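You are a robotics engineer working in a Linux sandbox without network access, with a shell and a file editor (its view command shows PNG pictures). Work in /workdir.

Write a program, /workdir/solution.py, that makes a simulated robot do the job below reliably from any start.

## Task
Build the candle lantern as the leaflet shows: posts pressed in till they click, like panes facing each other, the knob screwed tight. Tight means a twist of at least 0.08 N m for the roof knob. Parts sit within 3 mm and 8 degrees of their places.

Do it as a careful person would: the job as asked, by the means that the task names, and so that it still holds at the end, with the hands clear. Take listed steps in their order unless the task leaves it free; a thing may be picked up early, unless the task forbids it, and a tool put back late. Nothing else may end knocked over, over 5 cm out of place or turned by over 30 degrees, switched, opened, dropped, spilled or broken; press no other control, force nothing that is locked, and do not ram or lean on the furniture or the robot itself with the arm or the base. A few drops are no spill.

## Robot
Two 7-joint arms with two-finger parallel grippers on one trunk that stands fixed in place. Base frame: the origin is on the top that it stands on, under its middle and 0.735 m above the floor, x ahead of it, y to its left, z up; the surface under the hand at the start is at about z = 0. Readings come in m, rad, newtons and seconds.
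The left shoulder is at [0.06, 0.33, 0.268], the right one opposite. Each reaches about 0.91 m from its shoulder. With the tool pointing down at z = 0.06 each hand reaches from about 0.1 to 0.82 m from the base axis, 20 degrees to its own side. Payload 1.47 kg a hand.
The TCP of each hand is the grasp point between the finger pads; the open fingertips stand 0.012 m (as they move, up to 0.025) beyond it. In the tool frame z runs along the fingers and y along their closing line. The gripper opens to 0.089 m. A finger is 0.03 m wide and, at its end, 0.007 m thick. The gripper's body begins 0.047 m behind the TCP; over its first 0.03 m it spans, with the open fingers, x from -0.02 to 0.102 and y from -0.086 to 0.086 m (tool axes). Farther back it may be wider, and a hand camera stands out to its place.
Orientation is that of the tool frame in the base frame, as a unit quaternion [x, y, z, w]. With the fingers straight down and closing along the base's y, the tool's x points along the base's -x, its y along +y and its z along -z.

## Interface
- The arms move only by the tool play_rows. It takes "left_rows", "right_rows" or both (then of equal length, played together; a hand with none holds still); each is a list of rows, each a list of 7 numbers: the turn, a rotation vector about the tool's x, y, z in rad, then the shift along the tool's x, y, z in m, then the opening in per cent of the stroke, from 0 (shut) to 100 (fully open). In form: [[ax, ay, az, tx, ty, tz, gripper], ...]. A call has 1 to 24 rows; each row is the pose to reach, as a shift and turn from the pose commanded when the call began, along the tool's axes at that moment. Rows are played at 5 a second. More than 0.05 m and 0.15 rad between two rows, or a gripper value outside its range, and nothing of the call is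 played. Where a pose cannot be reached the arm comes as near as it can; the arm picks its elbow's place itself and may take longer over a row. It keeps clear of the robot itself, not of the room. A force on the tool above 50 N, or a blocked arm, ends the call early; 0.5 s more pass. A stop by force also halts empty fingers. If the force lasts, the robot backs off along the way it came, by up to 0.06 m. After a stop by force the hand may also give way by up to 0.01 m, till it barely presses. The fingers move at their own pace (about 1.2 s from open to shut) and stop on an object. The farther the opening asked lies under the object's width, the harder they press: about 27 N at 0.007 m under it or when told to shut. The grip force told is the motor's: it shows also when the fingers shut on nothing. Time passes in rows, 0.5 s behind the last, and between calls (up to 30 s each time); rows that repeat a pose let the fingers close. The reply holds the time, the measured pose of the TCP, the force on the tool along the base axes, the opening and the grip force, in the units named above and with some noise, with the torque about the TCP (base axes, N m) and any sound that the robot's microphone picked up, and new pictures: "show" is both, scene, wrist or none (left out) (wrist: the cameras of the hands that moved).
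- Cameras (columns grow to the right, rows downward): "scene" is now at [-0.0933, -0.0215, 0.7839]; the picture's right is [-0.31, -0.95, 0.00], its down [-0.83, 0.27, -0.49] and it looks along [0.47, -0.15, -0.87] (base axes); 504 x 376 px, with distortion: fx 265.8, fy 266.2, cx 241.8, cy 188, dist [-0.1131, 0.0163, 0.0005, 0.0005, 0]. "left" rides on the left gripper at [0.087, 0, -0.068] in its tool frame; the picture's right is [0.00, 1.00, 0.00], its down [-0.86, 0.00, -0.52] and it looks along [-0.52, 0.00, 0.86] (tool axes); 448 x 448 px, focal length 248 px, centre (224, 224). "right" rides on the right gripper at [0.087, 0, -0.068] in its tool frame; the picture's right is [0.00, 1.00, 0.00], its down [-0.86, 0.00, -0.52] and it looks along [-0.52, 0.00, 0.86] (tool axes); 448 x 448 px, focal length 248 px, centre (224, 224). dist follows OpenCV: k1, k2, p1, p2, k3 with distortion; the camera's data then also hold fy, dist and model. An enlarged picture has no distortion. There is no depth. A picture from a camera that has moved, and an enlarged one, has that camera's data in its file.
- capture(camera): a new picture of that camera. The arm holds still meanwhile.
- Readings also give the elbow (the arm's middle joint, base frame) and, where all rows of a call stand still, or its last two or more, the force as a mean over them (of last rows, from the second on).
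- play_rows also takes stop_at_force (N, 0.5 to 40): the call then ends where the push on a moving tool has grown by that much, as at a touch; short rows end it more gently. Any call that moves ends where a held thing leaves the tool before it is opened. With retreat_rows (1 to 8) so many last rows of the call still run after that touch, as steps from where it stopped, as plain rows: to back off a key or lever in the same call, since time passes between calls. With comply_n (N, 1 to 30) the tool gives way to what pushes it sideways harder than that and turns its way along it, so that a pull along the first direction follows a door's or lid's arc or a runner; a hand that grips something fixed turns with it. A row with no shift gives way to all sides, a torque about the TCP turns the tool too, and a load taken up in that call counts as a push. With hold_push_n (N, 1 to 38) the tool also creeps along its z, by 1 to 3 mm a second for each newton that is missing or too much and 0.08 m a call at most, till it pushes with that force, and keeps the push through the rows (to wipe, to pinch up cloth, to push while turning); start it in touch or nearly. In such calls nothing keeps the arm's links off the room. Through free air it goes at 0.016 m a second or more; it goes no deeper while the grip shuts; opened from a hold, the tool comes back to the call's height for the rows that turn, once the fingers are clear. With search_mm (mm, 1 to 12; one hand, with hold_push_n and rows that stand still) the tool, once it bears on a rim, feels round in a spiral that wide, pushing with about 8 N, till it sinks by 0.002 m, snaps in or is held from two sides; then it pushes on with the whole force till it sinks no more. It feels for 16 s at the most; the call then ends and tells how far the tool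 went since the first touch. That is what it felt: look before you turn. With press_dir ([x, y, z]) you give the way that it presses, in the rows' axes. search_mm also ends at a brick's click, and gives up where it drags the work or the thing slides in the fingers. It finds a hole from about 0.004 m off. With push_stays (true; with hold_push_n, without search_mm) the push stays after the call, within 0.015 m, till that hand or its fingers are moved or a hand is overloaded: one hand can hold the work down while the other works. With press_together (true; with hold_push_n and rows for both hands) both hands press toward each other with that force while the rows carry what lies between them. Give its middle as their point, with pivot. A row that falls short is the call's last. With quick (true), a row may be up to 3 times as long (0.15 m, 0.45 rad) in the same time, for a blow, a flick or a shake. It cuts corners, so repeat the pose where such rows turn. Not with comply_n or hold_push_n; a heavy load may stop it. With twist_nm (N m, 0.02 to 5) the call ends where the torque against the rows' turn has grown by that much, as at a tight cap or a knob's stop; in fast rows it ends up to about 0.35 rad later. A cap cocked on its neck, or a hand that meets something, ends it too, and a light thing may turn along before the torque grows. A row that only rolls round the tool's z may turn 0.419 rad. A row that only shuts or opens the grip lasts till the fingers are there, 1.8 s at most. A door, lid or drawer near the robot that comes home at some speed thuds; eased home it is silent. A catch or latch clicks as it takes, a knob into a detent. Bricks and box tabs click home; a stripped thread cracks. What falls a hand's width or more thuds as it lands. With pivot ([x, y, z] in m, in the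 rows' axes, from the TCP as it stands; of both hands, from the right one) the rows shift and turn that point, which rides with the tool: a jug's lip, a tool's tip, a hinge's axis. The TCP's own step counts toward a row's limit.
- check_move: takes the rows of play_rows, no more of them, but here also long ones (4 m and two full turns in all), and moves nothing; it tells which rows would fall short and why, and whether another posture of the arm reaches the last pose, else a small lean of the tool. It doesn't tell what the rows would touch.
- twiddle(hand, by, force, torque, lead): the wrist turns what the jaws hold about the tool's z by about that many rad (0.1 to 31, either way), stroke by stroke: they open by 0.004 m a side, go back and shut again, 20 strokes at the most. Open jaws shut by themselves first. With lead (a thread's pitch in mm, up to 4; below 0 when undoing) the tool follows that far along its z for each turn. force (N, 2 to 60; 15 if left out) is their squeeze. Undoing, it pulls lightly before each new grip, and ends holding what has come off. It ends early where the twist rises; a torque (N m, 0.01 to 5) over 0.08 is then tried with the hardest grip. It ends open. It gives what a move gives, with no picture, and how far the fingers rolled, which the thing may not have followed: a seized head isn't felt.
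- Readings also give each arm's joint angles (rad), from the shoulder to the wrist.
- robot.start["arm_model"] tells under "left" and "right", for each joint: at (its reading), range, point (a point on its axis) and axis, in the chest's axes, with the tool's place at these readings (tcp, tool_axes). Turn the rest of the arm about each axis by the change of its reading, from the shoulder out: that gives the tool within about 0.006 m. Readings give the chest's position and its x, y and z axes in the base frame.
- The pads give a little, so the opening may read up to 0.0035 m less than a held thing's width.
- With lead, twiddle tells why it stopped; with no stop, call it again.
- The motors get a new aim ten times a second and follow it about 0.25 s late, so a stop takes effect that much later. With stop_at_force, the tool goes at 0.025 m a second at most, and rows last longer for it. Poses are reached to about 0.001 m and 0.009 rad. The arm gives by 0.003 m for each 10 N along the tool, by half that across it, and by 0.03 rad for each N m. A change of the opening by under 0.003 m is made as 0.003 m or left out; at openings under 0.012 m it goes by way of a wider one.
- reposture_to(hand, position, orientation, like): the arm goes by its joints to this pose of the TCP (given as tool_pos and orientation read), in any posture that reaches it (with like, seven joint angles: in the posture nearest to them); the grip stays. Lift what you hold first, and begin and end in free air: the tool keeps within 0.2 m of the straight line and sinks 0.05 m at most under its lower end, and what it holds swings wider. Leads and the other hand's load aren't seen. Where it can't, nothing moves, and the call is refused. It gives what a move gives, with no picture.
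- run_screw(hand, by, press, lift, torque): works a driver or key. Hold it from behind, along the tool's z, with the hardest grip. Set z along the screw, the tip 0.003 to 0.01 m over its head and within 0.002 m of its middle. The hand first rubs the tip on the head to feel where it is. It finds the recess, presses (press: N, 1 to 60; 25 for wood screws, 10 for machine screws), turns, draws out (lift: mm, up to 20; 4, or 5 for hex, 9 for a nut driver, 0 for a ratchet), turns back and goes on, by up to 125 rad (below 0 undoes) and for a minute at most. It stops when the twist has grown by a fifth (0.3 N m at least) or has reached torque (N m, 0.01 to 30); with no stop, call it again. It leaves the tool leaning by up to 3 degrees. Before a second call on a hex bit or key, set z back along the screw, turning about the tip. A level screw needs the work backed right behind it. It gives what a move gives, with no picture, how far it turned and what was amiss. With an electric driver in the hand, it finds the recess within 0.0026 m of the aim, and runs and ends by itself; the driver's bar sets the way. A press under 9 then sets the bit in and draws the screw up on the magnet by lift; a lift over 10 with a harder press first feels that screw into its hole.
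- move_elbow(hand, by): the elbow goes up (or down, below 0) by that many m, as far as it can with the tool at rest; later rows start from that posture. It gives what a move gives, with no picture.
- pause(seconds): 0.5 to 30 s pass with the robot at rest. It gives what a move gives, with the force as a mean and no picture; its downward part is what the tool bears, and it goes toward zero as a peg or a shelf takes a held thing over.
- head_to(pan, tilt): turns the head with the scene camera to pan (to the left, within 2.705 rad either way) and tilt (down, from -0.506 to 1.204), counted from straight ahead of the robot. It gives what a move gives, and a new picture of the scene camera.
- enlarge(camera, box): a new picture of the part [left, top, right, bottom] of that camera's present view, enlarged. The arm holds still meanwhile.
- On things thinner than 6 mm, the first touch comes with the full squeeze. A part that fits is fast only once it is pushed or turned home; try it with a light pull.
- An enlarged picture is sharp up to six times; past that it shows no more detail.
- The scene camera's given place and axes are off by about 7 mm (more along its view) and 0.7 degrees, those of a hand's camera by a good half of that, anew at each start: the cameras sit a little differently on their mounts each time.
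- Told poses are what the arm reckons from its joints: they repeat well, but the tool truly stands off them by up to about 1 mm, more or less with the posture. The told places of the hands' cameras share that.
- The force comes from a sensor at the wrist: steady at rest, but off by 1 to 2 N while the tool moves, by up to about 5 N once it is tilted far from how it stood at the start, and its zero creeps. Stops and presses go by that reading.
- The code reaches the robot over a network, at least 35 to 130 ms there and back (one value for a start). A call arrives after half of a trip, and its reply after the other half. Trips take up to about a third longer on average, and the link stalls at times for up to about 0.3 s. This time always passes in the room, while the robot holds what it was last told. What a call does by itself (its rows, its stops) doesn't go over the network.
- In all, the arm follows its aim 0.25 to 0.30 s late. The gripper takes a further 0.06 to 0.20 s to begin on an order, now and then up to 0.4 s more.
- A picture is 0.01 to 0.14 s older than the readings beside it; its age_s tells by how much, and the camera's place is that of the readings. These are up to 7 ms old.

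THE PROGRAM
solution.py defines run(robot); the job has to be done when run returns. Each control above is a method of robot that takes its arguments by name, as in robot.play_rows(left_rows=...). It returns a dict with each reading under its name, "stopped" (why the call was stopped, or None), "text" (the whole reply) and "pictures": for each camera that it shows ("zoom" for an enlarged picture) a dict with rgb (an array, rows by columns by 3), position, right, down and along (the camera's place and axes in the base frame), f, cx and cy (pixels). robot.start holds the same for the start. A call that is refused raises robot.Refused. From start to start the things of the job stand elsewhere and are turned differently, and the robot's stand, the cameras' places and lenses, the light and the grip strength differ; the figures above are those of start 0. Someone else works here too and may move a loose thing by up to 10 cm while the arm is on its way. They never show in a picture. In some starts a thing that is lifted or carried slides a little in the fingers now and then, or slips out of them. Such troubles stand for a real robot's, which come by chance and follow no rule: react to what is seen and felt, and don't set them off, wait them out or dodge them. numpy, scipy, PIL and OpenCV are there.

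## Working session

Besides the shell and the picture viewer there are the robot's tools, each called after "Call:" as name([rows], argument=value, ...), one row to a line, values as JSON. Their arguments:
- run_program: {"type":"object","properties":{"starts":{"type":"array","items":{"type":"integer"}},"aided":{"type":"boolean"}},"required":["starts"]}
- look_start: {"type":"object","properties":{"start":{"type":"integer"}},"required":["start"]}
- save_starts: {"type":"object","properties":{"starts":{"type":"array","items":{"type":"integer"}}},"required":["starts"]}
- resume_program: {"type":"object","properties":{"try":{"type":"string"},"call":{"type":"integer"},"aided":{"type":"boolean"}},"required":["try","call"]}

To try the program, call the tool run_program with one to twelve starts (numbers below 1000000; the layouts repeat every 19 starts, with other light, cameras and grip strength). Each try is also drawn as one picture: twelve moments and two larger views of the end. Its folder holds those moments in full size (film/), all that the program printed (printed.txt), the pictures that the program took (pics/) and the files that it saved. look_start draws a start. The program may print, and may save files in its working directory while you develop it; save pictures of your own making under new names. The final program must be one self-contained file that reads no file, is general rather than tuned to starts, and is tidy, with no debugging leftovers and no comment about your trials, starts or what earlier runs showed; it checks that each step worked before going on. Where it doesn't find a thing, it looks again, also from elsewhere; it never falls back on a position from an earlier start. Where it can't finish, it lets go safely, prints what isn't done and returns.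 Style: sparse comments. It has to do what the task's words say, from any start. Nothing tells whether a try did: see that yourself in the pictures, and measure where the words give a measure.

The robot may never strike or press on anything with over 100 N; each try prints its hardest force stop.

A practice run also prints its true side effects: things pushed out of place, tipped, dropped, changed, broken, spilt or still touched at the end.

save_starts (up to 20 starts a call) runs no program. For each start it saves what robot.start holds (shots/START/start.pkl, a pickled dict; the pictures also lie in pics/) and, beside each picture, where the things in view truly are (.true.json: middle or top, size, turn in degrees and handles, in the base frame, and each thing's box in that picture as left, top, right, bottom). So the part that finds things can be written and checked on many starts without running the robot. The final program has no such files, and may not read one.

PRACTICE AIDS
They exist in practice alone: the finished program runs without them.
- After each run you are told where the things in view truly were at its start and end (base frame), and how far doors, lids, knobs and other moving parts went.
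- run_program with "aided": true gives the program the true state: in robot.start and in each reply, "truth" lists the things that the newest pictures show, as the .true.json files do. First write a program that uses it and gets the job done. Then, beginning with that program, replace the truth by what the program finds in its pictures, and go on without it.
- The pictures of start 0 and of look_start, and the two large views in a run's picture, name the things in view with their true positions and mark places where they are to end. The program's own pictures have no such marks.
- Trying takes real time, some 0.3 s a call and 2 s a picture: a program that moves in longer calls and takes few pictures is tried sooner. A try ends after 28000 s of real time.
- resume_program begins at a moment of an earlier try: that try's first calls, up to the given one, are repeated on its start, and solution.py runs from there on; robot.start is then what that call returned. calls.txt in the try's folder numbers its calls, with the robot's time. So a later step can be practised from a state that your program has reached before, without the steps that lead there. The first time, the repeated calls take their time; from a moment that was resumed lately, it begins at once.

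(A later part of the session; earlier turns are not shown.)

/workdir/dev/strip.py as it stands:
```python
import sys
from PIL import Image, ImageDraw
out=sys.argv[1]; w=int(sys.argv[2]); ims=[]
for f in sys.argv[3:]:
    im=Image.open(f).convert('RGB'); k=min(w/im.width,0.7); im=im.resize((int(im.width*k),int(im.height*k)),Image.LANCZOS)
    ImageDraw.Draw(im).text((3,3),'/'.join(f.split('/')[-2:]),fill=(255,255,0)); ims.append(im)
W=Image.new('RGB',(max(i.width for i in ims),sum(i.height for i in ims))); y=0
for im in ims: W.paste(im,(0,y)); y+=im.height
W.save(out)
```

```bash
cd /workdir && cat src/d_arm.py src/e_moves.py src/b_parts.py
```

```text
# ---------------------------------------------------------------- the arms

class Chain:
    """An arm's kinematics, kept to postures with the elbow up and in front of the robot's back."""

    def __init__(self, model, chest):
        self.at = np.array(model["at"])
        self.low, self.high = np.array(model["range"]).T + np.outer((1, -1), [0.1] * 6 + [0.25])
        self.low[3] = 0.7
        self.points = carry(chest, model["point"])
        self.axes = unit(np.array(model["axis"]) @ chest[:3, :3].T)
        self.tool = chest @ pose(model["tcp"], np.array(model["tool_axes"]).T)
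        self.shoulder = self.points[0]

    def forward(self, joints):
        T, points, axes = np.eye(4)[None].repeat(len(joints), 0), [], []
        for point, axis, angle in zip(self.points, self.axes, (joints - self.at).T):
            points.append(carry(T, point))
            axes.append(T[:, :3, :3] @ axis)
            R = turn(np.outer(angle, axis))
            T = T @ pose(point - R @ point, R)
        return T @ self.tool, np.stack(points, 1), np.stack(axes, 1)

    def solve(self, tools, any_roll=False, lenient=False):
        """Joint angles for each tool pose, and how strained they are (inf where out of reach)."""
        joints = np.tile([0, 0.1, 0, 1.7, 0, 1.3, 0.0], (len(tools), 1))
        out = backed(tools, 0.25)[:, :3, 3] - self.shoulder
        joints[:, 0] = np.arctan2(out[:, 1], out[:, 0]) * self.axes[0, 2]
        T, _, axes = self.forward(joints)
        joints[:, 6] = np.arctan2((np.cross(T[:, :3, 0], tools[:, :3, 0]) * axes[:, 6]).sum(1),
                                  (T[:, :3, 0] * tools[:, :3, 0]).sum(1))
        weights = np.array([1, 1, 1, 0.25, 0.25, 0.25])
        for _ in range(16):
            T, points, axes = self.forward(joints)
            miss = step_to(T, tools) * weights
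            J = np.concatenate([np.cross(axes, T[:, None, :3, 3] - points), axes], -1) * weights
            J[:, 2] = 0
            damping = (1e-5 + 0.1 * norm(miss) ** 2)[:, None, None] * np.eye(7)
            joints += np.linalg.solve(J @ np.swapaxes(J, 1, 2) + damping, J @ miss[..., None])[..., 0].clip(-0.6, 0.6)
        joints[:, 4:7:2] = wrap(joints[:, 4:7:2])
        spare = np.minimum(joints - self.low, self.high - joints)[:, :6 if any_roll else 7]
        strain = np.square(np.maximum(0, 1 - spare / 0.4)).sum(1) + 0.2 * np.maximum(0, 0.5 - np.abs(joints[:, 5]))
        allowed = (spare.min(1) > -0.05 * lenient) & (points[:, 3, 0] > -0.04 - 0.015 * lenient)
        return joints, np.where((norm(miss) < 3e-4) & allowed, strain, np.inf)

    def links(self, joints):
        """Centres of the balls that hold the arm from the elbow to the flange."""
        T, points, _ = self.forward(joints)
        forearm = points[:, 3, None] + np.linspace(0, 1, 6)[:, None] * (points[:, 4, None] - points[:, 3, None])
        return np.concatenate([forearm, carry(T, [(0, 0, -0.19), (0, 0, -0.25)])], 1)


def percent(width):
    return float(np.clip(width / STROKE * 100, 0, 100))


class Hand:
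    """One arm with its gripper and camera."""

    def __init__(self, robot, side):
        self.robot, self.side, self.reply = robot, side, robot.start
        start = robot.start
        self.chain = Chain(start["arm_model"][side], pose(start["chest position"], np.array(start["chest axes"]).T))
        self.outward = np.sign(self.chain.shoulder[1])
        self.opening = STROKE
        self.mount, self.cast = np.eye(4), np.zeros(3)
        self.offset = np.zeros(3)  # where the tool truly is, less where the arm reckons it to be
        view = View(start["pictures"][side], self.mount, self.cast)
        self.told_lens, self.f, self.size = inverse(self.tool) @ view.told, view.f, view.size
        self.holding, self.held, self.way_back = None, None, None
        self.parked, self.missed = False, []
        self.free, self.sounds = np.zeros(6), ""

    def reading(self, name):
        return np.array(self.reply[f"{self.side}_{name}"], float)

    @property
    def tool(self):
        rotation = Rotation.from_quat(self.reading("orientation")).as_matrix()
        return pose(self.reading("tool_pos") + self.offset, rotation)

    @property
    def lens(self):
        return self.told_lens @ self.mount

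    @property
    def load(self):
        return np.r_[self.reading("contact_force"), self.reading("moment")]

    @property
    def push(self):
        """The load over what it was when the tool was last free."""
        return self.load - self.free

    @property
    def width(self):
        return float(self.reading("width"))

    def call(self, name, **arguments):
        try:
            self.reply = {**self.reply, "stopped": None, **getattr(self.robot, name)(**arguments)}
        except self.robot.Refused as refusal:
            raise Trouble(f"{name} was refused: {refusal}") from None
        self.sounds += " ".join(line for line in self.reply["text"].splitlines() if "heard" in line)
        stopped = self.reply["stopped"] or ""
        if self.holding and ("left the tool" in stopped or self.width < self.opening + 1.2 * MM):
            part, self.holding = self.holding, None
            part.pose, part.lost = self.tool @ self.held, True
            raise Trouble(f"the {part.name} slipped out")
        return stopped

    def play(self, poses, **options):
        """Runs through the poses; returns whether a touch that was asked for ended that."""
        for first in range(0, len(poses), 22):
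            moves = inverse(self.tool) @ np.array(poses[first:first + 22])
            rows = [[*map(float, rotvec(M[:3, :3])), *map(float, M[:3, 3]), percent(self.opening)] for M in moves]
            stopped = self.call("play_rows", **{f"{self.side}_rows": rows}, **options)
            if "as much as was asked" in stopped:
                return True
            if stopped:
                raise Trouble(f"the {self.side} arm was stopped: {stopped}")
        return False

    def line(self, goal, stride=0.02, **options):
        return self.play(between(self.tool, goal, stride), **options)

    def settle(self, goal, within=0.3 * MM):
        for _ in range(3):
            step = step_to(self.tool, goal)
            if norm(step[:3]) < within and norm(step[3:]) < within / 0.1:
                break
            self.play([*between(self.tool, goal, 0.015), goal])

    def reposture(self, tool, joints):
        self.call("reposture_to", hand=self.side, position=(tool[:3, 3] - self.offset).tolist(), like=joints.tolist(),
                  orientation=Rotation.from_matrix(tool[:3, :3]).as_quat().tolist())

    def rest(self):
        self.play([self.tool] * 2)

    def grip(self, width):
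        self.opening = width
        self.play([self.tool])

    def look(self, points=None, margin=12 * MM):
        """A picture of what the camera sees now, enlarged around the points if there are any."""
        if points is None:
            self.call("capture", camera=self.side)
        else:
            local = carry(inverse(self.tool @ self.lens), points)
            pixels = (local[:, :2] / np.maximum(local[:, 2:], 0.02) * self.f + self.size / 2).clip(0, self.size)
            side = np.ptp(pixels, axis=0).max() + 2 * margin * self.f / max(local[:, 2].mean(), 0.05)
            side = int(np.clip(side, self.size.min() / 6 + 1, self.size.min()))
            corner = ((pixels.min(0) + pixels.max(0) - side) / 2).clip(0, self.size - side).astype(int).tolist()
            self.call("enlarge", camera=self.side, box=corner + [c + side for c in corner])
        picture = dict(self.reply["pictures"][self.side if points is None else "zoom"])
        picture["position"] = picture["position"] + self.offset
        return View(picture, self.mount, self.cast, [(gripper(self.width), self.tool)])

    def aimed(self, eye, target, ahead):
        """The tool pose that has the camera look from eye to target, with the fingers toward `ahead`."""
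        along = unit(np.subtract(target, eye))
        right = unit(np.cross(ahead, along))
        return pose(eye, np.stack([right, np.cross(along, right), along], -1)) @ inverse(self.lens)


# ---------------------------------------------------------------- getting about

LINK_RADIUS = 0.055
SAG = 25 * MM  # room kept under what is carried, as it may slide in the fingers
TABLE = Shape([block((-500, 1500), (-1000, 1000), (-300, 0))])
MAST = Shape([lathe(((52, 0), (52, 100)), sides=12), block((-100, 80), (-32, 32), (85, 120)),
              block((-100, 40), (-22, 22), (0, 900))])
ARM_FOOT = Shape([block((-75, 75), (-75, 75), (0, 230))])


class Thing:
    def __init__(self, name, shape, place=None):
        self.name, self.shape, self.pose = name, shape, place
        self.lost, self.vacant = place is None, []

    @property
    def middle(self):
        return carry(self.pose, self.shape.middle)

    @property
    def points(self):
        return carry(self.pose, self.shape.points)

    def around(self, reach):
        return (self.middle[:2] + [[-reach], [reach]]).clip(*WORK_AREA)


def room_for(shape, poses, things):
    return np.min([gap(shape, poses, thing.shape, thing.pose) for thing in things], axis=0)


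def room_for_arm(hand, tools, joints, widths, things):
    """The least room around the gripper and the arm at each of the poses."""
    links = hand.chain.links(joints)
    room = np.min([room_for(shape, tools, things) for shape in set(map(gripper, widths))], axis=0)
    for thing in things:
        room = np.minimum(room, thing.shape.distance(carry(inverse(thing.pose), links)).min(1) - LINK_RADIUS)
    return room


def overhead(hand, tool, joints, level):
    """A posture near the given one with the tool at least that high, drawn in or out as the reach needs."""
    outward = unit((tool[:3, 3] - hand.chain.shoulder) * [1, 1, 0])
    shifts = np.outer([0, -0.02, -0.04, 0.04, -0.07, 0.08, -0.11, -0.16], outward) + UP * max(0, level - tool[2, 3])
    options, strain = hand.chain.solve(shifted(tool, shifts), any_roll=True)
    if not np.isfinite(strain).any():
        return joints
    found = options[np.isfinite(strain).argmax()]
    found[6] = np.clip(joints[6] + wrap(found[6] - joints[6]), hand.chain.low[6], hand.chain.high[6])
    return found


def sweep(hand, stops):
    """Postures along the joints' way through the stops, close enough together to be played as rows."""
    path = [stops[0]]
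    for a, b in zip(stops, stops[1:]):
        probe = hand.chain.forward(np.linspace(a, b, 9))[0]
        steps = step_to(probe[:-1], probe[1:])
        count = int(np.ceil(8 * max(norm(steps[:, :3]).max() / 0.03, norm(steps[:, 3:]).max() / 0.125)))
        path += [*np.linspace(a, b, count + 1)[1:], b]


def room_along(hand, stops, things):
    """The room around the arm and what it holds on its way through the stops, and the room that is wanted there."""
    path = sweep(hand, stops)
    path = np.insert(path, range(1, len(path)), (path[1:] + path[:-1]) / 2, axis=0)
    tools = hand.chain.forward(path)[0]
    room = room_for_arm(hand, tools, path, [hand.width] + [hand.opening] * (not hand.holding), things)
    for sag in (0, SAG) if hand.holding else ():
        room = np.minimum(room, room_for(hand.holding.shape, raised(tools @ hand.held, -sag), things))
    gone = np.r_[0, np.cumsum(norm(np.diff(tools[:, :3, 3], axis=0)))]
    return room, np.minimum(0.025, np.minimum(room[0] + 0.15 * gone, room[-1] + 0.15 * (gone[-1] - gone)) - 2 * MM)


def route(hand, goal, things, high=False):
    """Postures through which the hand, with what it holds, gets to the goal clear of the things."""
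    (start, end), strain = hand.chain.solve(np.array([hand.tool, goal]), lenient=True)
    if not np.isfinite(strain[1]):
        raise Trouble(f"the {hand.side} hand cannot reach {goal[:3, 3].round(2)}")
    actual = hand.reading("joint angles")
    start[6] = actual[6] + wrap(start[6] - actual[6])
    if norm(step_to(hand.chain.forward(start[None])[0][0], hand.tool)) > 0.01:
        start = actual

    def candidates(asides):
        if not high:
            yield [start, end]
        for level in (0.3, 0.36, 0.42) if high else (0.14, 0.2, 0.25, 0.3, 0.36, 0.42):
            for aside in asides:
                yield [start, overhead(hand, shifted(hand.tool, aside), start, level),
                       overhead(hand, shifted(goal, aside), end, level), end]

    for asides in (np.zeros((1, 3)), 0.06 * compass(circuit(6)).T):
        passable = []
        for stops in candidates(asides):
            room, wanted = room_along(hand, stops, things)
            if (room >= wanted).all():
                return stops
            if room.min() > min(3 * MM, room[0] - MM, room[-1] - MM):
                passable.append(((room - wanted).min(), stops))
        if passable:
            return max(passable, key=lambda option: option[0])[1]
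    hand.missed.append(goal)
    raise Trouble(f"the {hand.side} hand has no clear way to {goal[:3, 3].round(2)}")


def travel(hand, goal, things):
    twisted = abs(hand.reading("joint angles")[2]) > 0.7
    stops = route(hand, goal, things, high=twisted)
    if twisted:
        tools = hand.chain.forward(sweep(hand, stops[:2]))[0]
        hand.play(tools)
        hand.reposture(tools[-1], stops[1])
        stops = stops[1:]
    hand.play(hand.chain.forward(sweep(hand, stops))[0])
    if norm(step_to(hand.tool, goal)) > 0.05:
        hand.missed.append(goal)
        raise Trouble(f"the {hand.side} hand fell short of {goal[:3, 3].round(2)}")


# The kit, in mm; each part's origin is the middle of its underside.
PITCH = 42
BASE_TOP, RING_TOP = 20, 25
TENON, SHOULDER, POST_TOP = 12, 112, 120
PANE_HALF, PANE_TOP = 37, 99
CANDLE_RADIUS, CANDLE_TOP = 19.1, 17
ROOF_PLATE, CHIMNEY_FOOT, CHIMNEY_TOP, STUD_TOP = 8, 24, 42, 52
KNOB_RADIUS, KNOB_NECK, KNOB_TOP = 14, 15.4, 31
UPRIGHT, LYING, ON_EDGE = spin(), spin(x=QUARTER), spin(y=QUARTER)

BASE = Shape(
    [block((-60, 60), (-60, 60), (0, BASE_TOP), "brown")],
    [e for i, j in CORNERS for e in marking(square(6.8, BASE_TOP, (i * PITCH, j * PITCH)))]
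    + marking(circle(23, RING_TOP, sides=48)) + marking(circle(20.3, RING_TOP, sides=48)),
    spacing=3 * MM, rests=[(UPRIGHT, QUARTER, 6)])
POST = Shape(
    [Solid(square(4, 0) + square(5, 1) + square(5, TENON), "brown"),
     lathe(((3, SHOULDER), (3, POST_TOP - 2.5), (1.5, POST_TOP)), "yellow", 16),
     block((-4.6, 4.6), (-4.6, 4.6), (TENON, SHOULDER), "brown")]
    + [Solid(square(3.45, TENON, at) + square(3.45, SHOULDER - 2.5, at) + square(2.3, SHOULDER, at), "brown")
       for at in 5.55 * np.array(CORNERS)],
    spacing=3 * MM, rests=[(UPRIGHT, QUARTER, 1), (LYING, 2 * np.pi, 25)],
    bulk=[block((-9, 9), (-9, 9), (TENON, SHOULDER), "brown"), block((-5, 5), (-5, 5), (0, TENON), "brown"),
          block((-2.5, 2.5), (-2.5, 2.5), (SHOULDER, POST_TOP), "yellow")], telltale="yellow",
    twins=[end @ move for end in (pose(), pose(UP * (TENON + SHOULDER) * MM) @ spin(x=np.pi))
           for move in (pose(), spin(z=30 * DEG), spin(z=-30 * DEG), *pose(np.r_[np.eye(3), -np.eye(3)] * 8 * MM))])
ORANGE_PANE, WHITE_PANE = (
    Shape([block((-PANE_HALF, PANE_HALF), (-1.5, 1.5), (0, PANE_TOP), colour)], spacing=7 * MM, least=7,
          rests=[(UPRIGHT, np.pi, 10), (LYING, np.pi, 6), (ON_EDGE, np.pi, 10)],
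          twins=[nudged(pose(), np.r_[0, 0, 0, turned], UP * PANE_TOP / 2 * MM)
                 for turned in ((0, QUARTER, 0), (0, 0.5, 0), (0, -0.5, 0))])
    for colour in ("yellow", "white"))
CANDLE = Shape([lathe(((CANDLE_RADIUS, 0.8), (CANDLE_RADIUS, CANDLE_TOP)), sides=48)],
               marking(circle(CANDLE_RADIUS - 0.9, CANDLE_TOP, sides=48)), rests=[(UPRIGHT, 0, 1)],
               bulk=[lathe(((CANDLE_RADIUS, 0), (CANDLE_RADIUS, CANDLE_TOP - 0.1)), sides=16),
                     lathe(((CANDLE_RADIUS - 1, CANDLE_TOP - 0.2), (CANDLE_RADIUS - 1, CANDLE_TOP)), "red", 16)])
ROOF = Shape(
    [block((-60, 60), (-60, 60), (0, ROOF_PLATE), "brown"),
     Solid(square(36, ROOF_PLATE) + square(15, CHIMNEY_FOOT), "yellow"),
     lathe(((14, CHIMNEY_FOOT), (14, CHIMNEY_TOP)), "yellow"),
     lathe(((3, CHIMNEY_TOP), (3, STUD_TOP)), "yellow", 16)],
    [e for i, j in CORNERS for e in marking(circle(3.85, ROOF_PLATE, (i * PITCH, j * PITCH), 12))],
    spacing=3 * MM, rests=[(UPRIGHT, QUARTER, 6)], glints=["white"])
KNOB = Shape([lathe(((9, 0), (9, KNOB_NECK)), "brown"),
              lathe(((KNOB_RADIUS, KNOB_NECK), (KNOB_RADIUS, 25.4), (12.2, 27.5), (9, 29.3), (4.5, 30.6),
                     (1, KNOB_TOP)), "brown")],
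             rests=[(UPRIGHT, 0, 1), (LYING, 2 * np.pi, 8), (spin(x=150 * DEG), 2 * np.pi, 4)])
POST_SEATS = [pose(MM * np.array([i * PITCH, j * PITCH, BASE_TOP - TENON])) for i, j in CORNERS]
PANE_SEATS = [flat(MM * (PITCH * compass(a) + BASE_TOP * UP), a + QUARTER) for a in circuit(4)]
FRAME = Shape(BASE.solids + [Solid(carry(seat, s.points)) for seat in POST_SEATS for s in POST.solids[1:]],
              spacing=4 * MM)

# What stands around it.
BOARD_TOP = 9
BOARD = Shape([block((-370, 370), (-150, 150), (0, BOARD_TOP), "green")], spacing=10 * MM, rests=[(UPRIGHT, np.pi, 24)])
LEAFLET = Shape(
    [Solid([MM * np.array([x, y + dy, z + dz]) for x in (-210, 210) for y, z in ((-96.5, 5), (51, 264))
            for dy, dz in ((0, 0), (1.8, -0.9))], "paper"),
     Solid([MM * np.array([x, y, z]) for x in (-210, 210) for y, z in ((-96, 0), (52, 261), (96.5, 0))])],
    spacing=10 * MM, rests=[(UPRIGHT, 2 * np.pi, 24)])
CLEATS = Shape([block((-72, 72), (-40, 40), (0, 12), "wood"), block((-40, 40), (-72, 72), (0, 12), "wood")])
RACK = Shape([block((-31, 31), (-19, 19), (0, 14), "wood")])
STAND = Shape([block((-30, 30), (y - 4, y + 4), (0, 18), "wood") for y in (-7, 7)])


# The gripper, in its tool frame.
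STROKE = 0.0887


def tip_reach(width):
    """How far the fingertips stand beyond the TCP at this opening."""
    return np.sqrt(0.055 ** 2 - (0.0355 - (STROKE - width) / 2) ** 2) - 0.030


@functools.lru_cache(None)
def gripper_shape(millimetres):
    y, z = millimetres / 2, tip_reach(millimetres * MM) / MM
    solids = [Solid(square((22, 50), -47) + square((32, 54), -100) + square((38, 48), -155))]
    fittings = [block((-60, -30), (-30, 30), (-125, -81)), block((72, 112), (-20, 20), (-102, -60)),
                Solid(square((10, 10), -90, (88, 0)) + square((10, 10), -135, (36, 0)))]
    for s in (1, -1):
        solids += [block((-15, 15), (s * (y + 1), s * (y + 7)), (z - 50, z)),
                   block((-15, 15), (s * (y + 1), s * (y + 13)), (z - 50, z - 10)),
                   Solid(square((17, 8), z - 42, (0, s * (y + 9))) + square((17, 10), z - 62, (0, s * (y + 12)))
                         + square((10, 6), z - 76, (0, s * (y + 38))) + square((10, 6), -75, (0, s * 40)))]
    return Shape(solids, spacing=5 * MM, bulk=solids + fittings)


def gripper(width):
    return gripper_shape(int(round(np.clip(width, 0, STROKE) / MM)))
```

```bash
cd /workdir && ls runs | tail -5; d=runs/033_start231; ls $d | head -30; grep -n "DROP" $d/log.txt | head; awk '/DROP/{c++} c>=1' $d/log.txt | grep -vE "feel|ease|press" | cut -c1-260 | tail -60
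```

```text
033_start231
033_start232
033_start233
033_start234
033_start235
calls.txt
film
film.png
k001_find_candle.jpg
k001_find_candle.pkl
k002_confirm_candle.jpg
k002_confirm_candle.pkl
k003_hand_candle.jpg
k003_hand_candle.pkl
k004_confirm_candle.jpg
k004_confirm_candle.pkl
k005_find_post.jpg
k005_find_post.pkl
k006_confirm_post.jpg
k006_confirm_post.pkl
k007_find_post.jpg
k007_find_post.pkl
k008_confirm_post.jpg
k008_confirm_post.pkl
k009_hand_post.jpg
k009_hand_post.pkl
k010_confirm_post.jpg
k010_confirm_post.pkl
k011_find_post.jpg
k011_find_post.pkl
k012_confirm_post.jpg
k012_confirm_post.pkl
k013_hand_post.jpg
k013_hand_post.pkl
k014_confirm_post.jpg
292: 239  477 TROUBLE DROP post [0.3  0.06 0.29]
783: 465  843 TROUBLE DROP post [0.35 0.05 0.17]
1071: 623 1073 TROUBLE DROP post [0.16 0.06 0.12]
1388: 850 1323 TROUBLE DROP orange pane [0.71 0.05 0.21]
1409 2116    plans hand over 0.01 [None]
1409 2116    plans hand over 0.004 [None]
1409 2116    plans set down 0.01 [None, None]
1409 2116    plans set down 0.004 [None, None]
1409 2116    plans fit 0.01 [None, None]
1409 2116    plans fit 0.004 [None, None]
1409 2116    plans hand over 0.01 [None]
1409 2116    plans hand over 0.004 [None]
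1409 2116    plans hand over 0.01 [None]
1409 2116    plans hand over 0.004 [None]
1409 2116    plans hand over 0.01 [None]
1409 2116    plans hand over 0.004 [None]
1409 2117    plans hand over 0.01 [None]
1409 2117    plans hand over 0.004 [None]
1409 2117    plans set down 0.01 [None, None]
1409 2117    plans set down 0.004 [None, None]
1409 2117    plans fit 0.01 [None, None]
1409 2117    plans fit 0.004 [None, None]
1409 2117    plans hand over 0.01 [None]
1409 2117    plans hand over 0.004 [None]
1409 2117    plans hand over 0.01 [None]
1409 2117    plans hand over 0.004 [None]
1409 2117    plans hand over 0.01 [None]
1409 2117    plans hand over 0.004 [None]
1409 2117    plans hand over 0.01 [None]
1409 2117    plans hand over 0.004 [None]
1409 2117    plans set down 0.01 [None, None]
1409 2117    plans set down 0.004 [None, None]
1409 2117    plans fit 0.01 [None, None]
1409 2117    plans fit 0.004 [None, None]
1409 2117    plans hand over 0.01 [None]
1409 2117    plans hand over 0.004 [None]
1409 2117    plans hand over 0.01 [None]
1409 2118    plans hand over 0.004 [None]
1409 2118    plans hand over 0.01 [None]
1409 2118    plans hand over 0.004 [None]
1409 2118    plans hand over 0.01 [None]
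1409 2118    plans hand over 0.004 [None]
1409 2118    plans set down 0.01 [None, None]
1409 2118    plans set down 0.004 [None, None]
1409 2118    plans fit 0.01 [None, None]
1409 2118    plans fit 0.004 [None, None]
1409 2118    plans hand over 0.01 [None]
1409 2118    plans hand over 0.004 [None]
1409 2118    plans hand over 0.01 [None]
1409 2118    plans hand over 0.004 [None]
1409 2118    plans hand over 0.01 [None]
1409 2118    plans hand over 0.004 [None]
1409 2118    plans hand over 0.01 [None]
1409 2118    plans hand over 0.004 [None]
1409 2118    plans set down 0.01 [None, None]
1409 2118    plans set down 0.004 [None, None]
1409 2118    plans fit 0.01 [None, None]
1409 2118    plans fit 0.004 [None, None]
1409 2118    plans hand over 0.01 [None]
1409 2118    plans hand over 0.004 [None]
1409 2119    plans hand over 0.01 [6.89]
1409 2120    plans slide 0.01 [10.99, 9.69]
1409 2120   plan orange pane right cost 9.69 STAGE slide p [ 0.  26.4 74.5] rv [ 69.3  69.3 -69.3] -> table p [736.3 -40.2  10.5] rv [ 64.6 -76.1 -76.1]
1440 2172    slid [-0.02  0.25 -0.97 -0.12 -0.1  -0.09] [-3.3   1.6   4.2  -0.11 -0.13 -0.01]
```

```bash
cd /workdir && d=runs/033_start235; awk '/DROP/{c++} c>=1' $d/log.txt | grep -vE "feel|ease|press" | cut -c1-260 | tail -50
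```

```text
1257 1704    slant 0.15
1257 1704    found orange pane p [815.  100.   10.5] rv [ 69.5 -68.5 -68.6] support 0.63 TRUE off [ 0.5 -0.9 -0.4] tilt 90
1257 1704       sketch k048_find_orange_pane
1272 1723      find orange pane p [814.8 100.1  10.3] rv [ 69.7 -68.7 -68.6] gain 15107 ratio 0.65 support 0.70 
1272 1723      find orange pane p [715.8  98.5  10.2] rv [68.8 69.9 70. ] gain 15207 ratio 0.64 support 0.70 
1272 1723      find orange pane p [715.8  98.5  10.2] rv [68.8 69.9 70. ] gain 15206 ratio 0.64 support 0.70 
1272 1723      find orange pane p [752.2 136.   10.4] rv [90.1  0.4  0.9] gain 10015 ratio 0.50 support 0.45 
1272 1723      find orange pane p [752.2 136.   10.5] rv [90.   0.3  1. ] gain 10000 ratio 0.50 support 0.44 
1272 1723      find orange pane p [715.8  98.5  10.2] rv [68.8 69.9 70. ] gain 15206 ratio 0.64 support 0.70 
1272 1723      find orange pane p [733.8  58.2  10.6] rv [ 29.6 107.8 109.2] gain 7422 ratio 0.33 support 0.09 
1272 1723      find orange pane p [753.6  47.4  10.5] rv [   1.8 -127.  -127.2] gain 7202 ratio 0.32 support 0.29 
1272 1723      find orange pane p [723.3  72.7   9.5] rv [53.6 90.  89.4] gain 9428 ratio 0.41 support 0.13 
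1272 1723      find orange pane p [720.3 120.9   9.4] rv [79.5 48.9 49.7] gain 8608 ratio 0.36 support 0.09 
1272 1723    slant 0.00
1272 1723    found orange pane p [814.8 100.1  10.6] rv [ 69.7 -68.7 -68.6] support 0.70 TRUE off [ 0.3 -0.7 -0.4] tilt 90
1272 1723       sketch k049_find_orange_pane
1272 1723   LOC orange pane  [0.765 0.099 0.011] tilt 90 TRUE off [ 0.3 -0.7 -0.4] tilt 90
1272 1723    seat orange pane False off [305.3 172.9 -68.1] turned 119.4
1272 1723    plans fit 0.01 [None, None]
1272 1723    plans fit 0.004 [None, None]
1272 1723    plans hand over 0.01 [None]
1272 1723    plans hand over 0.004 [None]
1272 1723    plans hand over 0.01 [None]
1272 1723    plans hand over 0.004 [None]
1272 1723    plans hand over 0.01 [None]
1272 1723    plans hand over 0.004 [None]
1272 1723    plans hand over 0.01 [None]
1272 1723    plans hand over 0.004 [None]
1272 1723    plans set down 0.01 [None, None]
1272 1723    plans set down 0.004 [None, None]
1272 1724    plans fit 0.01 [None, None]
1272 1724    plans fit 0.004 [None, None]
1272 1724    plans hand over 0.01 [None]
1272 1724    plans hand over 0.004 [None]
1272 1724    plans hand over 0.01 [None]
1272 1724    plans hand over 0.004 [None]
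1272 1724    plans hand over 0.01 [None]
1272 1724    plans hand over 0.004 [None]
1272 1724    plans hand over 0.01 [None]
1272 1724    plans hand over 0.004 [None]
1272 1724    plans set down 0.01 [None, None]
1272 1724    plans set down 0.004 [None, None]
1272 1724    plans fit 0.01 [None, None]
1272 1724    plans fit 0.004 [None, None]
1272 1724    plans hand over 0.01 [None]
1272 1724    plans hand over 0.004 [None]
1272 1724    plans hand over 0.01 [6.99]
1272 1725    plans slide 0.01 [9.73, 13.04]
1272 1725   plan orange pane left cost 9.73 STAGE slide p [ 3.6 30.2 72.4] rv [92.5 41.3 -5.7] -> table p [714.8 100.1  10.5] rv [ 69.7 -68.6 -68.6]
1297 1774    slid [-0.31 -0.26  2.04  0.19  0.03 -0.14] [ 4.5  -1.4   5.2   0.03 -0.01 -0.04]
```

```bash
cd /workdir && for r in 031 032 033; do for d in runs/${r}_start*; do grep -HE "STAGE slide|slid \[|LOC .* pane" $d/log.txt | grep -B1 -A1 -E "slide|slid" | cut -c6-210 ; done; done | grep -v '^--' | head -120
```

```text
033_start225/log.txt:1113 1810   LOC white pane  [ 0.666 -0.084  0.023] tilt 89 TRUE off [ 0.  -0.3  0. ] tilt 90
033_start225/log.txt:1113 1814   plan white pane right cost 6.05 STAGE slide p [-2.1 30.2 78.1] rv [ 68.4  29.  -60.4] -> table p [ 635.6 -133.8   10.5] rv [  0.6 127.  127. ]
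033_start225/log.txt:1139 1854    slid [ -0.11  -0.04 -11.16   0.16  -0.39   0.02] [3.1  0.4  5.2  0.16 0.03 0.1 ]
033_start225/log.txt:1169 1889   LOC white pane  [ 0.629 -0.087  0.028] tilt 89 TRUE off [ 0.8 -0.1 -0.5] tilt 90
033_start231/log.txt: 920 1401   LOC orange pane  [ 0.654 -0.021  0.011] tilt 89 TRUE off [ 0.2 -0.1 -0.3] tilt 90
033_start231/log.txt: 920 1407   plan orange pane right cost 9.08 STAGE slide p [ 0.  26.4 49.5] rv [ 87.8 -23.5  23.5] -> table p [633.1 -24.6  10.5] rv [73.4 62.4 62.4]
033_start231/log.txt: 954 1465    slid [-0.09  0.54 -1.07 -0.1  -0.05  0.08] [-1.7   1.7   4.   -0.01 -0.1  -0.01]
033_start231/log.txt:1000 1516   LOC orange pane  [ 0.655 -0.021  0.011] tilt 89 TRUE off [ 0.1  1.  -0.4] tilt 90
033_start231/log.txt:1000 1521   plan orange pane left cost 9.40 STAGE slide p [ 0.  26.4 24.5] rv [  29.6  110.4 -110.4] -> table p [633.9 -24.6  10.5] rv [73.4 62.5 62.5]
033_start231/log.txt:1034 1578    slid [ 0.24 -0.06 -0.38  0.15 -0.05 -0.07] [-1.5  -1.3   4.8   0.15  0.26  0.02]
033_start231/log.txt:1077 1633   LOC orange pane  [ 0.656 -0.021  0.011] tilt 90 TRUE off [ 0.8  0.1 -0.2] tilt 90
033_start231/log.txt:1077 1638   plan orange pane right cost 9.35 STAGE slide p [-2.1 30.2 45.9] rv [ 74.  106.  -83.8] -> table p [732.4 -40.3  10.5] rv [ 64.7 -76.  -76. ]
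033_start231/log.txt:1107 1691    slid [ 0.36 -0.2  -0.89 -0.07 -0.17 -0.09] [-4.    1.8   4.9  -0.14 -0.12 -0.07]
033_start231/log.txt:1158 1750   LOC orange pane  [ 0.657 -0.021  0.011] tilt 89 TRUE off [ 0.2  0.6 -0.3] tilt 90
033_start231/log.txt:1158 1755   plan orange pane left cost 9.61 STAGE slide p [ 0.  26.4 24.5] rv [ 52.4  90.7 -90.7] -> table p [636.1 -24.9  10.5] rv [73.4 62.4 62.4]
033_start231/log.txt:1192 1812    slid [ 0.2  -0.37 -0.48  0.11  0.02 -0.13] [-1.9  -1.9   4.8   0.1   0.14  0.02]
033_start231/log.txt:1248 1883   LOC orange pane  [ 0.658 -0.021  0.011] tilt 90 TRUE off [ 0.1  1.3 -0.2] tilt 90
033_start231/log.txt:1248 1888   plan orange pane right cost 9.60 STAGE slide p [ 0.  26.4 74.5] rv [90.  0.  0.] -> table p [734.7 -40.2  10.5] rv [ 64.6 -76.1 -76.1]
033_start231/log.txt:1278 1939    slid [-0.26  0.01 -0.87 -0.17 -0.15 -0.02] [-2.3   0.9   3.2  -0.09 -0.11 -0.02]
033_start231/log.txt:1319 1987   LOC orange pane  [ 0.659 -0.021  0.011] tilt 90 TRUE off [ 0.8  0.4 -0.3] tilt 90
033_start231/log.txt:1319 1993   plan orange pane left cost 9.70 STAGE slide p [-2.1 30.2 45.9] rv [ 91.7 -64.   30.8] -> table p [735.3 -40.2  10.5] rv [ 64.5 -76.2 -76.2]
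033_start231/log.txt:1353 2047    slid [-0.03 -0.24 -0.51 -0.18  0.15 -0.18] [-2.3   0.7   5.    0.08  0.14  0.03]
033_start231/log.txt:1409 2115   LOC orange pane  [ 0.66  -0.021  0.011] tilt 89 TRUE off [ 0.7  1.3 -0.4] tilt 90
033_start231/log.txt:1409 2120   plan orange pane right cost 9.69 STAGE slide p [ 0.  26.4 74.5] rv [ 69.3  69.3 -69.3] -> table p [736.3 -40.2  10.5] rv [ 64.6 -76.1 -76.1]
033_start231/log.txt:1440 2172    slid [-0.02  0.25 -0.97 -0.12 -0.1  -0.09] [-3.3   1.6   4.2  -0.11 -0.13 -0.01]
033_start235/log.txt: 603  993   LOC orange pane  [0.769 0.099 0.011] tilt 89 TRUE off [0.2 0.2 0. ] tilt 90
033_start235/log.txt: 603  998   plan orange pane right cost 10.18 STAGE slide p [-18.   29.6  56.9] rv [101.4 101.4 -41.1] -> table p [718.7  99.5  10.5] rv [ 69.5 -69.  -69. ]
033_start235/log.txt: 628 1026    slid [ 0.   -0.6   2.92 -0.06  0.06  0.21] [ 1.7  -0.1   5.3  -0.03 -0.13  0.03]
033_start235/log.txt: 735 1105   LOC orange pane  [0.769 0.099 0.011] tilt 90 TRUE off [-0.4  0.  -0.1] tilt 90
033_start235/log.txt: 735 1107   plan orange pane left cost 9.23 STAGE slide p [ 3.6 30.2 47.4] rv [92.5 41.3 -5.7] -> table p [718.1  99.7  10.5] rv [ 69.7 -68.7 -68.7]
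033_start235/log.txt: 761 1140    slid [ 0.07 -0.06  1.84  0.15  0.47 -0.14] [ 4.1  -2.4   5.4  -0.11 -0.05 -0.05]
033_start235/log.txt: 835 1194   LOC orange pane  [0.768 0.099 0.011] tilt 89 TRUE off [ 0.2 -0.7 -0.4] tilt 90
033_start235/log.txt: 835 1196   plan orange pane left cost 9.42 STAGE slide p [ 2.1 30.2 45.9] rv [ 91.7  64.  -30.8] -> table p [717.7  99.9  10.5] rv [ 69.6 -68.7 -68.7]
033_start235/log.txt: 859 1228    slid [ 0.31  0.34  1.94 -0.16 -0.23 -0.22] [ 3.6  -0.3   4.1  -0.06 -0.05 -0.05]
033_start235/log.txt: 927 1279   LOC orange pane  [0.768 0.099 0.011] tilt 90 TRUE off [-0.3 -0.5 -0.4] tilt 90
033_start235/log.txt: 927 1282   plan orange pane left cost 9.59 STAGE slide p [-20.1  30.2  45.9] rv [ 74.  106.  -83.8] -> table p [717.2 100.2  10.5] rv [ 69.7 -68.6 -68.6]
033_start235/log.txt: 952 1312    slid [-0.45  0.23  1.94 -0.03  0.07  0.01] [ 4.    1.9   4.7  -0.13 -0.01  0.01]
033_start235/log.txt:1051 1412   LOC orange pane  [0.767 0.099 0.011] tilt 89 TRUE off [ 0.  -0.8 -0.2] tilt 90
033_start235/log.txt:1051 1414   plan orange pane left cost 9.66 STAGE slide p [ 0.  30.2 53.6] rv [ 52.1 -52.1  78.6] -> table p [617.5  98.2  10.5] rv [68.7 70.1 70.1]
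033_start235/log.txt:1084 1471    slid [ 0.11 -0.28  2.14  0.   -0.07 -0.05] [ 3.9   0.8   4.4  -0.11  0.   -0.06]
033_start235/log.txt:1178 1583   LOC orange pane  [0.766 0.099 0.011] tilt 89 TRUE off [-0.2 -0.9 -0.1] tilt 90
033_start235/log.txt:1178 1588   plan orange pane left cost 9.46 STAGE slide p [ 2.1 30.2 70.9] rv [ 91.7  64.  -30.8] -> table p [715.3  99.8  10.5] rv [ 69.7 -68.7 -68.7]
033_start235/log.txt:1205 1640    slid [ 0.41 -0.86  1.74  0.06 -0.18  0.01] [ 4.8   0.3   5.    0.   -0.04 -0.09]
033_start235/log.txt:1272 1723   LOC orange pane  [0.765 0.099 0.011] tilt 90 TRUE off [ 0.3 -0.7 -0.4] tilt 90
033_start235/log.txt:1272 1725   plan orange pane left cost 9.73 STAGE slide p [ 3.6 30.2 72.4] rv [92.5 41.3 -5.7] -> table p [714.8 100.1  10.5] rv [ 69.7 -68.6 -68.6]
033_start235/log.txt:1297 1774    slid [-0.31 -0.26  2.04  0.19  0.03 -0.14] [ 4.5  -1.4   5.2   0.03 -0.01 -0.04]grep: runs/032_start*/log.txt: No such file or directory
```

```bash
cd /workdir && ls runs | sed 's/_.*//' | uniq | tr '\n' ' '; for d in runs/02[7-9]_* runs/03[0-2]_*; do [ -f $d/log.txt ] && grep -HE "STAGE slide|slid \[|LOC .* pane" $d/log.txt | grep -B1 -A1 -E "slide|slid" | cut -c6-190 ; done | grep -v '^--' | head -70
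```

```text
002 003 004 005 006 007 008 009 010 011 012 013 014 015 016 017 019 020 021 023 024 025 026 028 029 030 031 033 029_start201/log.txt: 682 1024   LOC orange pane  [ 0.438 -0.094  0.045] tilt 89 TRUE off [ 0.   0.3 -0.2] tilt 90
029_start201/log.txt: 682 1028   plan orange pane left cost 4.88 STAGE slide p [21.7 29.6 43.1] rv [ 11.8 -57.5  94.6] -> table p [ 388.5 -194.1   10.5] rv [69.1 69.6 69.6]
029_start201/log.txt: 708 1052    slid [ 0.4  -0.04  1.56  0.17  0.08  0.45] [-1.3   0.5  -0.8  -0.08 -0.22  0.06]
029_start201/log.txt: 799 1127   LOC orange pane  [ 0.438 -0.094  0.045] tilt 90 TRUE off [-0.5 -0.1 -0. ] tilt 90
029_start201/log.txt: 799 1130   plan orange pane right cost 6.19 STAGE slide p [-18.  -30.2  53.6] rv [-52.1 -52.1 -78.6] -> table p [ 426.3 -187.4   10.5] rv [-69.7  68.6 -68.6]
029_start201/log.txt: 837 1162    slid [-0.32  0.08 -0.05  0.18 -0.18  0.07] [ 0.3  -0.4   0.    0.04  0.04  0.04]
029_start201/log.txt: 843 1167   LOC orange pane  [ 0.476 -0.187  0.011] tilt 90 TRUE off [ 37.8 -92.5 -34.5] tilt 90

029_start201/log.txt:1226 1521   LOC orange pane  [0.547 0.041 0.011] tilt 89 TRUE off [-0.1  0.3 -0.1] tilt 90
029_start201/log.txt:1226 1525   plan orange pane right cost 8.77 STAGE slide p [ 6.4 29.6 78.2] rv [ -73.7 -118.8   94.6] -> table p [553.1  92.2  10.5] rv [   7.8 -123.6 -123.6]
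029_start201/log.txt:1254 1548    slid [-0.6   0.94 11.09  0.    0.44  0.2 ] [-1.1  -2.9   5.2  -0.13 -0.04 -0.01]
029_start201/log.txt:1301 1584   LOC orange pane  [0.547 0.042 0.011] tilt 89 TRUE off [-0.  -0.3  0. ] tilt 90
029_start210/log.txt: 780 1118   LOC white pane  [ 0.71  -0.043  0.02 ] tilt 89 TRUE off [-0.1 -0.4 -0.3] tilt 90
029_start210/log.txt: 780 1122   plan white pane right cost 5.09 STAGE slide p [-13.9  30.2  49.5] rv [ -23.2  114.7 -114.7] -> table p [605.  -22.5  10.5] rv [68.1 71.  71. ]
029_start210/log.txt: 812 1147    slid [-0.07  0.7  -0.45 -0.08 -0.22  0.2 ] [ 2.4  -2.3   6.3  -0.06 -0.19 -0.02]
029_start210/log.txt: 838 1167   LOC white pane  [ 0.708 -0.042  0.011] tilt 90 TRUE off [ 0.2 -0.4 -0.1] tilt 90
029_start211/log.txt: 713 1045   LOC orange pane  [0.777 0.073 0.023] tilt 75 TRUE off [-0.  -0.2 -0.1] tilt 104
029_start211/log.txt: 713 1048   plan orange pane left cost 6.14 STAGE slide p [ 3.6 30.2 47.4] rv [92.5 41.3 -5.7] -> table p [736.8 164.6  10.5] rv [90.  -2.1 -2.1]
029_start211/log.txt: 746 1075    slid [-0.15  1.06 -2.56  0.34 -0.05  0.13] [-0.5  -0.6   6.6  -0.08  0.    0.  ]
029_start211/log.txt: 792 1113   LOC orange pane  [0.741 0.111 0.014] tilt 81 TRUE off [ 0.3 -0.8 -0.1] tilt 99
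```

```bash
cd /workdir && ls runs/033_start231/k03[3-5]* runs/033_start235/k027* runs/033_start233/k04*; python3 dev/strip.py v/a.png 1100 runs/033_start231/k035*.jpg runs/033_start235/k031*.jpg runs/033_start233/k043*.jpg
```

```text
runs/033_start231/k033_find_orange_pane.jpg
runs/033_start231/k033_find_orange_pane.pkl
runs/033_start231/k034_find_orange_pane.jpg
runs/033_start231/k034_find_orange_pane.pkl
runs/033_start231/k035_find_orange_pane.jpg
runs/033_start231/k035_find_orange_pane.pkl
runs/033_start233/k040_find_orange_pane.jpg
runs/033_start233/k040_find_orange_pane.pkl
runs/033_start233/k041_find_orange_pane.jpg
runs/033_start233/k041_find_orange_pane.pkl
runs/033_start233/k042_find_orange_pane.jpg
runs/033_start233/k042_find_orange_pane.pkl
runs/033_start233/k043_find_orange_pane.jpg
runs/033_start233/k043_find_orange_pane.pkl
runs/033_start233/k044_find_orange_pane.jpg
runs/033_start233/k044_find_orange_pane.pkl
runs/033_start233/k045_find_orange_pane.jpg
runs/033_start233/k045_find_orange_pane.pkl
runs/033_start233/k046_find_orange_pane.jpg
runs/033_start233/k046_find_orange_pane.pkl
runs/033_start233/k047_find_orange_pane.jpg
runs/033_start233/k047_find_orange_pane.pkl
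runs/033_start233/k048_find_orange_pane.jpg
runs/033_start233/k048_find_orange_pane.pkl
runs/033_start233/k049_find_orange_pane.jpg
runs/033_start233/k049_find_orange_pane.pkl
runs/033_start235/k027_find_orange_pane.jpg
runs/033_start235/k027_find_orange_pane.pkl
```

View /workdir/v/a.png

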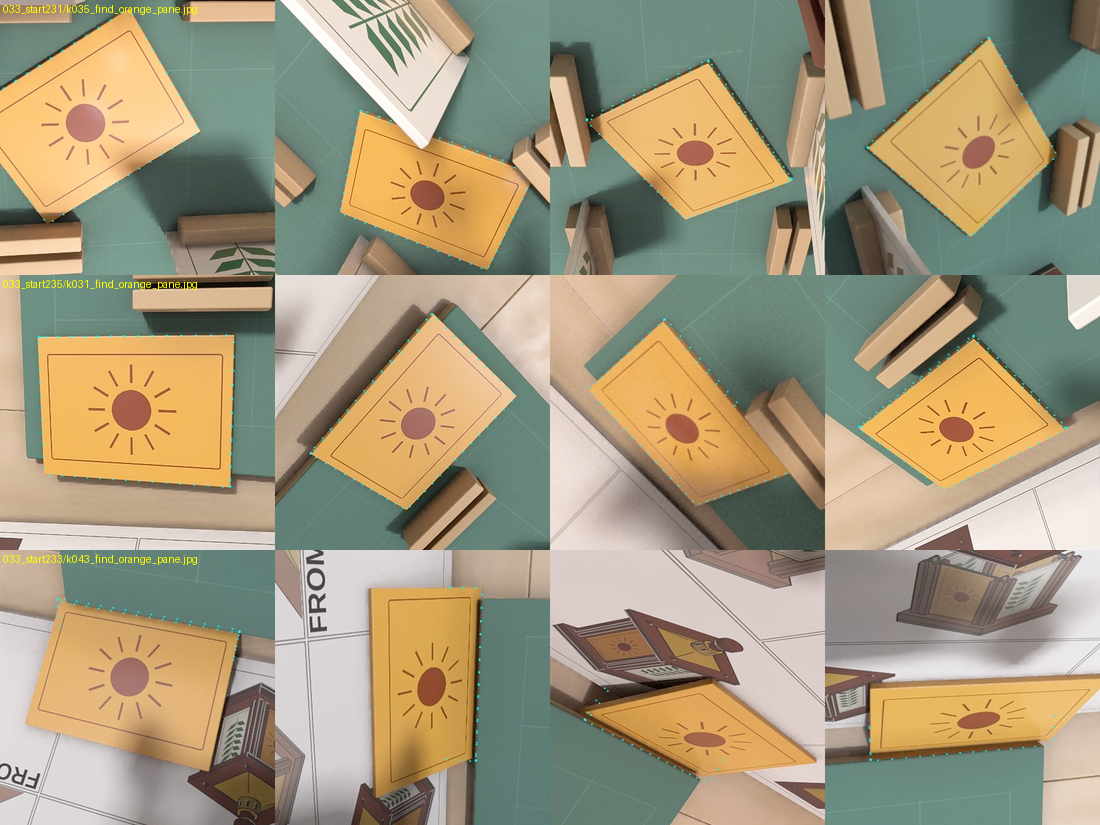

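```bash
cd /workdir && sed -n 1,135p src/a_geometry.py; cat dev/t42.py; cat dev/t44.py
```

```text
"""Builds the candle lantern: candle, posts, orange panes, white panes, roof, knob."""
import functools
import itertools
from typing import NamedTuple

import cv2
import numpy as np
from scipy.spatial import ConvexHull
from scipy.spatial.transform import Rotation

MM = 0.001
DEG = np.pi / 180
QUARTER = np.pi / 2
UP = np.array([0.0, 0.0, 1.0])
CORNERS = ((1, 1), (1, -1), (-1, 1), (-1, -1))


class Trouble(Exception):
    """A step did not go as planned."""


# ---------------------------------------------------------------- poses

def turn(vector):
    return Rotation.from_rotvec(np.array(vector, float)).as_matrix()


def rotvec(matrix):
    return Rotation.from_matrix(matrix).as_rotvec()


def pose(position=(0, 0, 0), rotation=np.eye(3)):
    T = np.zeros(np.broadcast_shapes(np.shape(position)[:-1], np.shape(rotation)[:-2]) + (4, 4))
    T[..., :3, :3], T[..., :3, 3], T[..., 3, 3] = rotation, position, 1
    return T


def spin(x=0.0, y=0.0, z=0.0):
    return pose(rotation=turn([x, y, z]))


def flat(position, yaw=0.0):
    return pose(position, turn(np.multiply.outer(yaw, UP)))


def inverse(T):
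    R = np.swapaxes(T[..., :3, :3], -1, -2)
    return pose(-(R @ T[..., :3, 3:])[..., 0], R)


def carry(T, points):
    points = np.asarray(points, float)
    return points @ np.swapaxes(T[..., :3, :3], -1, -2) + (T[..., None, :3, 3] if points.ndim > 1 else T[..., :3, 3])


def shifted(T, by):
    return pose(T[..., :3, 3] + by, T[..., :3, :3])


def raised(T, by):
    return shifted(T, np.multiply.outer(by, UP))


def backed(T, by):
    return T @ pose(np.multiply.outer(by, -UP))


def nudged(T, step, about=np.zeros(3)):
    """T shifted by step[:3] and turned by step[3:] about its own point `about`, in the outer axes."""
    R = turn(step[..., 3:]) @ T[..., :3, :3]
    return pose(carry(T, about) + step[..., :3] - R @ about, R)


def step_to(A, B):
    return np.concatenate([B[..., :3, 3] - A[..., :3, 3],
                           rotvec(B[..., :3, :3] @ np.swapaxes(A[..., :3, :3], -1, -2))], -1)


def between(A, B, stride, swing=0.1):
    step = step_to(A, B)
    count = int(max(1, np.ceil(norm(step[:3]) / stride), np.ceil(norm(step[3:]) / swing)))
    return nudged(A, np.outer(np.arange(1, count + 1) / count, step))


def repeats(poses, earlier, within):
    """For each pose, how many of the earlier ones are that near to it and turned much alike."""
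    return sum(norm(step_to(T, poses) / np.repeat([within, 0.5], 3)) < 1 for T in earlier)


def yaw_of(T):
    return np.arctan2(T[1, 0] - T[0, 1], T[0, 0] + T[1, 1])


def tilt_of(T):
    return np.arccos(np.clip(T[..., 2, 2], -1, 1))


def wrap(angle, period=2 * np.pi):
    return (angle + period / 2) % period - period / 2


def norm(v):
    return np.sqrt(np.square(v).sum(-1))


def unit(v):
    return v / np.maximum(norm(v)[..., None], 1e-12)


def compass(angle):
    return np.array([np.cos(angle), np.sin(angle), 0 * angle])


def circuit(count):
    return np.arange(count) * 2 * np.pi / count


# ---------------------------------------------------------------- shapes

class Solid:
    """A convex body with its planes, edges and triangles."""

    def __init__(self, points, colour=None):
        self.points, self.colour = np.array(points, float), colour
        hull = ConvexHull(self.points)
        box = np.c_[np.r_[np.eye(3), -np.eye(3)], np.r_[-self.points.max(0), self.points.min(0)]]
        planes = np.r_[hull.equations, box]
        self.planes = planes[np.unique(planes.round(5) + 0.0, axis=0, return_index=True)[1]]
        self.triangles, self.normals = self.points[hull.simplices], hull.equations[:, :3]
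        self.edges = []
        for i, (corners, neighbours) in enumerate(zip(hull.simplices, hull.neighbors)):
            for k, j in enumerate(neighbours):
                a, b = self.normals[i], self.normals[j]
                if i < j and a @ b < 0.9999:
                    self.edges.append((*self.points[np.delete(corners, k)], a, b, a @ b < 0.8))
import sys
from t40 import *
rng=np.random.default_rng(int(sys.argv[1])); res={}
def full(b,part):
    sc=b.scene; seats=sc.free_seats(part); story=[]
    for _ in range(3):
        plan=choose_plan(sc,b.hands,part,seats); story.append(plan.aim)
        part.pose=plan.host.pose@plan.place
        if plan.aim==FIT: return story
        if plan.aim==HAND_OVER:
            sc.giver.pose=plan.place@plan.grasp; sc.giver.shape=gripper(plan.width)
            p=first_plan(sc,part,[next(ways_onward(sc,[h for h in b.hands if h is not plan.hand],part,seats))]); sc.giver.pose=None
            return story+['fit' if p else 'NO TAKER']
    return story+['LOOP']
t=time.time()
for i in range(int(sys.argv[2])):
    k=rng.integers(4); b=stage(int(rng.choice([0,1,7,8,11,13,15,17,18])),k,int(rng.choice([1,3,1,3,0,2]))); sc=b.scene; part=sc.panes[k]; home=part.middle.copy()
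    while True:
        c=home+(sc.base.middle-home)*rng.random()**2+rng.normal(size=3)*0.07
        part.pose=lying(sc,part,c[0],c[1],rng.random()*6.28)
        if room_for(part.shape,part.pose[None],sc.obstacles(part,sc.table,sc.board))[0]>0: break
    where=(part.middle.round(3),part.pose[:2,2].round(2))
    try: s=' > '.join(full(b,part))
    except Trouble as e: s='NONE'
    res.setdefault(s,[]).append(where)
print({k:len(v) for k,v in res.items()},round(time.time()-t))
for k,v in res.items():
    if 'NO' in k or 'LOOP' in k: print(k,[tuple(map(float,w[0][:2])) for w in v][:14])
from data import *
import dv,sys; dv._B['level']=0
from multiprocessing import Pool
def one(a):
    r,k,name=a; b,V,d=restored(f'{r}/{k}',int(r.split('start')[1])); sc=b.scene; t=time.time()
    part=min((p for p in sc.parts if p.name==name and p.seat is None),key=lambda p:norm((p.pose-d['poses'][0])[:3,3])); seats=sc.free_seats(part); out=[r,k,name,part.middle.round(3)]
    for _ in range(4):
        try: plan=choose_plan(sc,b.hands,part,seats)
        except Trouble as e: out.append('NONE'); break
        pick=part.pose@plan.grasp; part.pose=plan.host.pose@plan.place
        out+=['>',plan.aim,plan.hand.side,'%.1f'%plan.cost,'lean %d'%(180-np.degrees(tilt_of(pick))),part.middle.round(3),'tilt %d'%np.degrees(tilt_of(part.pose))]
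        if plan.aim in (FIT,HAND_OVER): break
    return ' '.join(map(str,out+[round(time.time()-t),'s']))
L=[('028_start201','k033','white pane'),('028_start202','k040','white pane'),('028_start204','k029','orange pane'),('028_start200','k046','orange pane'),('028_start208','k029','orange pane'),('028_start209','k028','orange pane'),('028_start204','k047','knob'),('028_start204','k050','knob'),('028_start201','k046','knob'),('028_start208','k068','knob')]
if __name__=='__main__':
    if len(sys.argv)>1: L=[tuple(a.split(',')) for a in sys.argv[1:]]
    with Pool(2) as p: print('\n'.join(p.map(one,L,1)))
```

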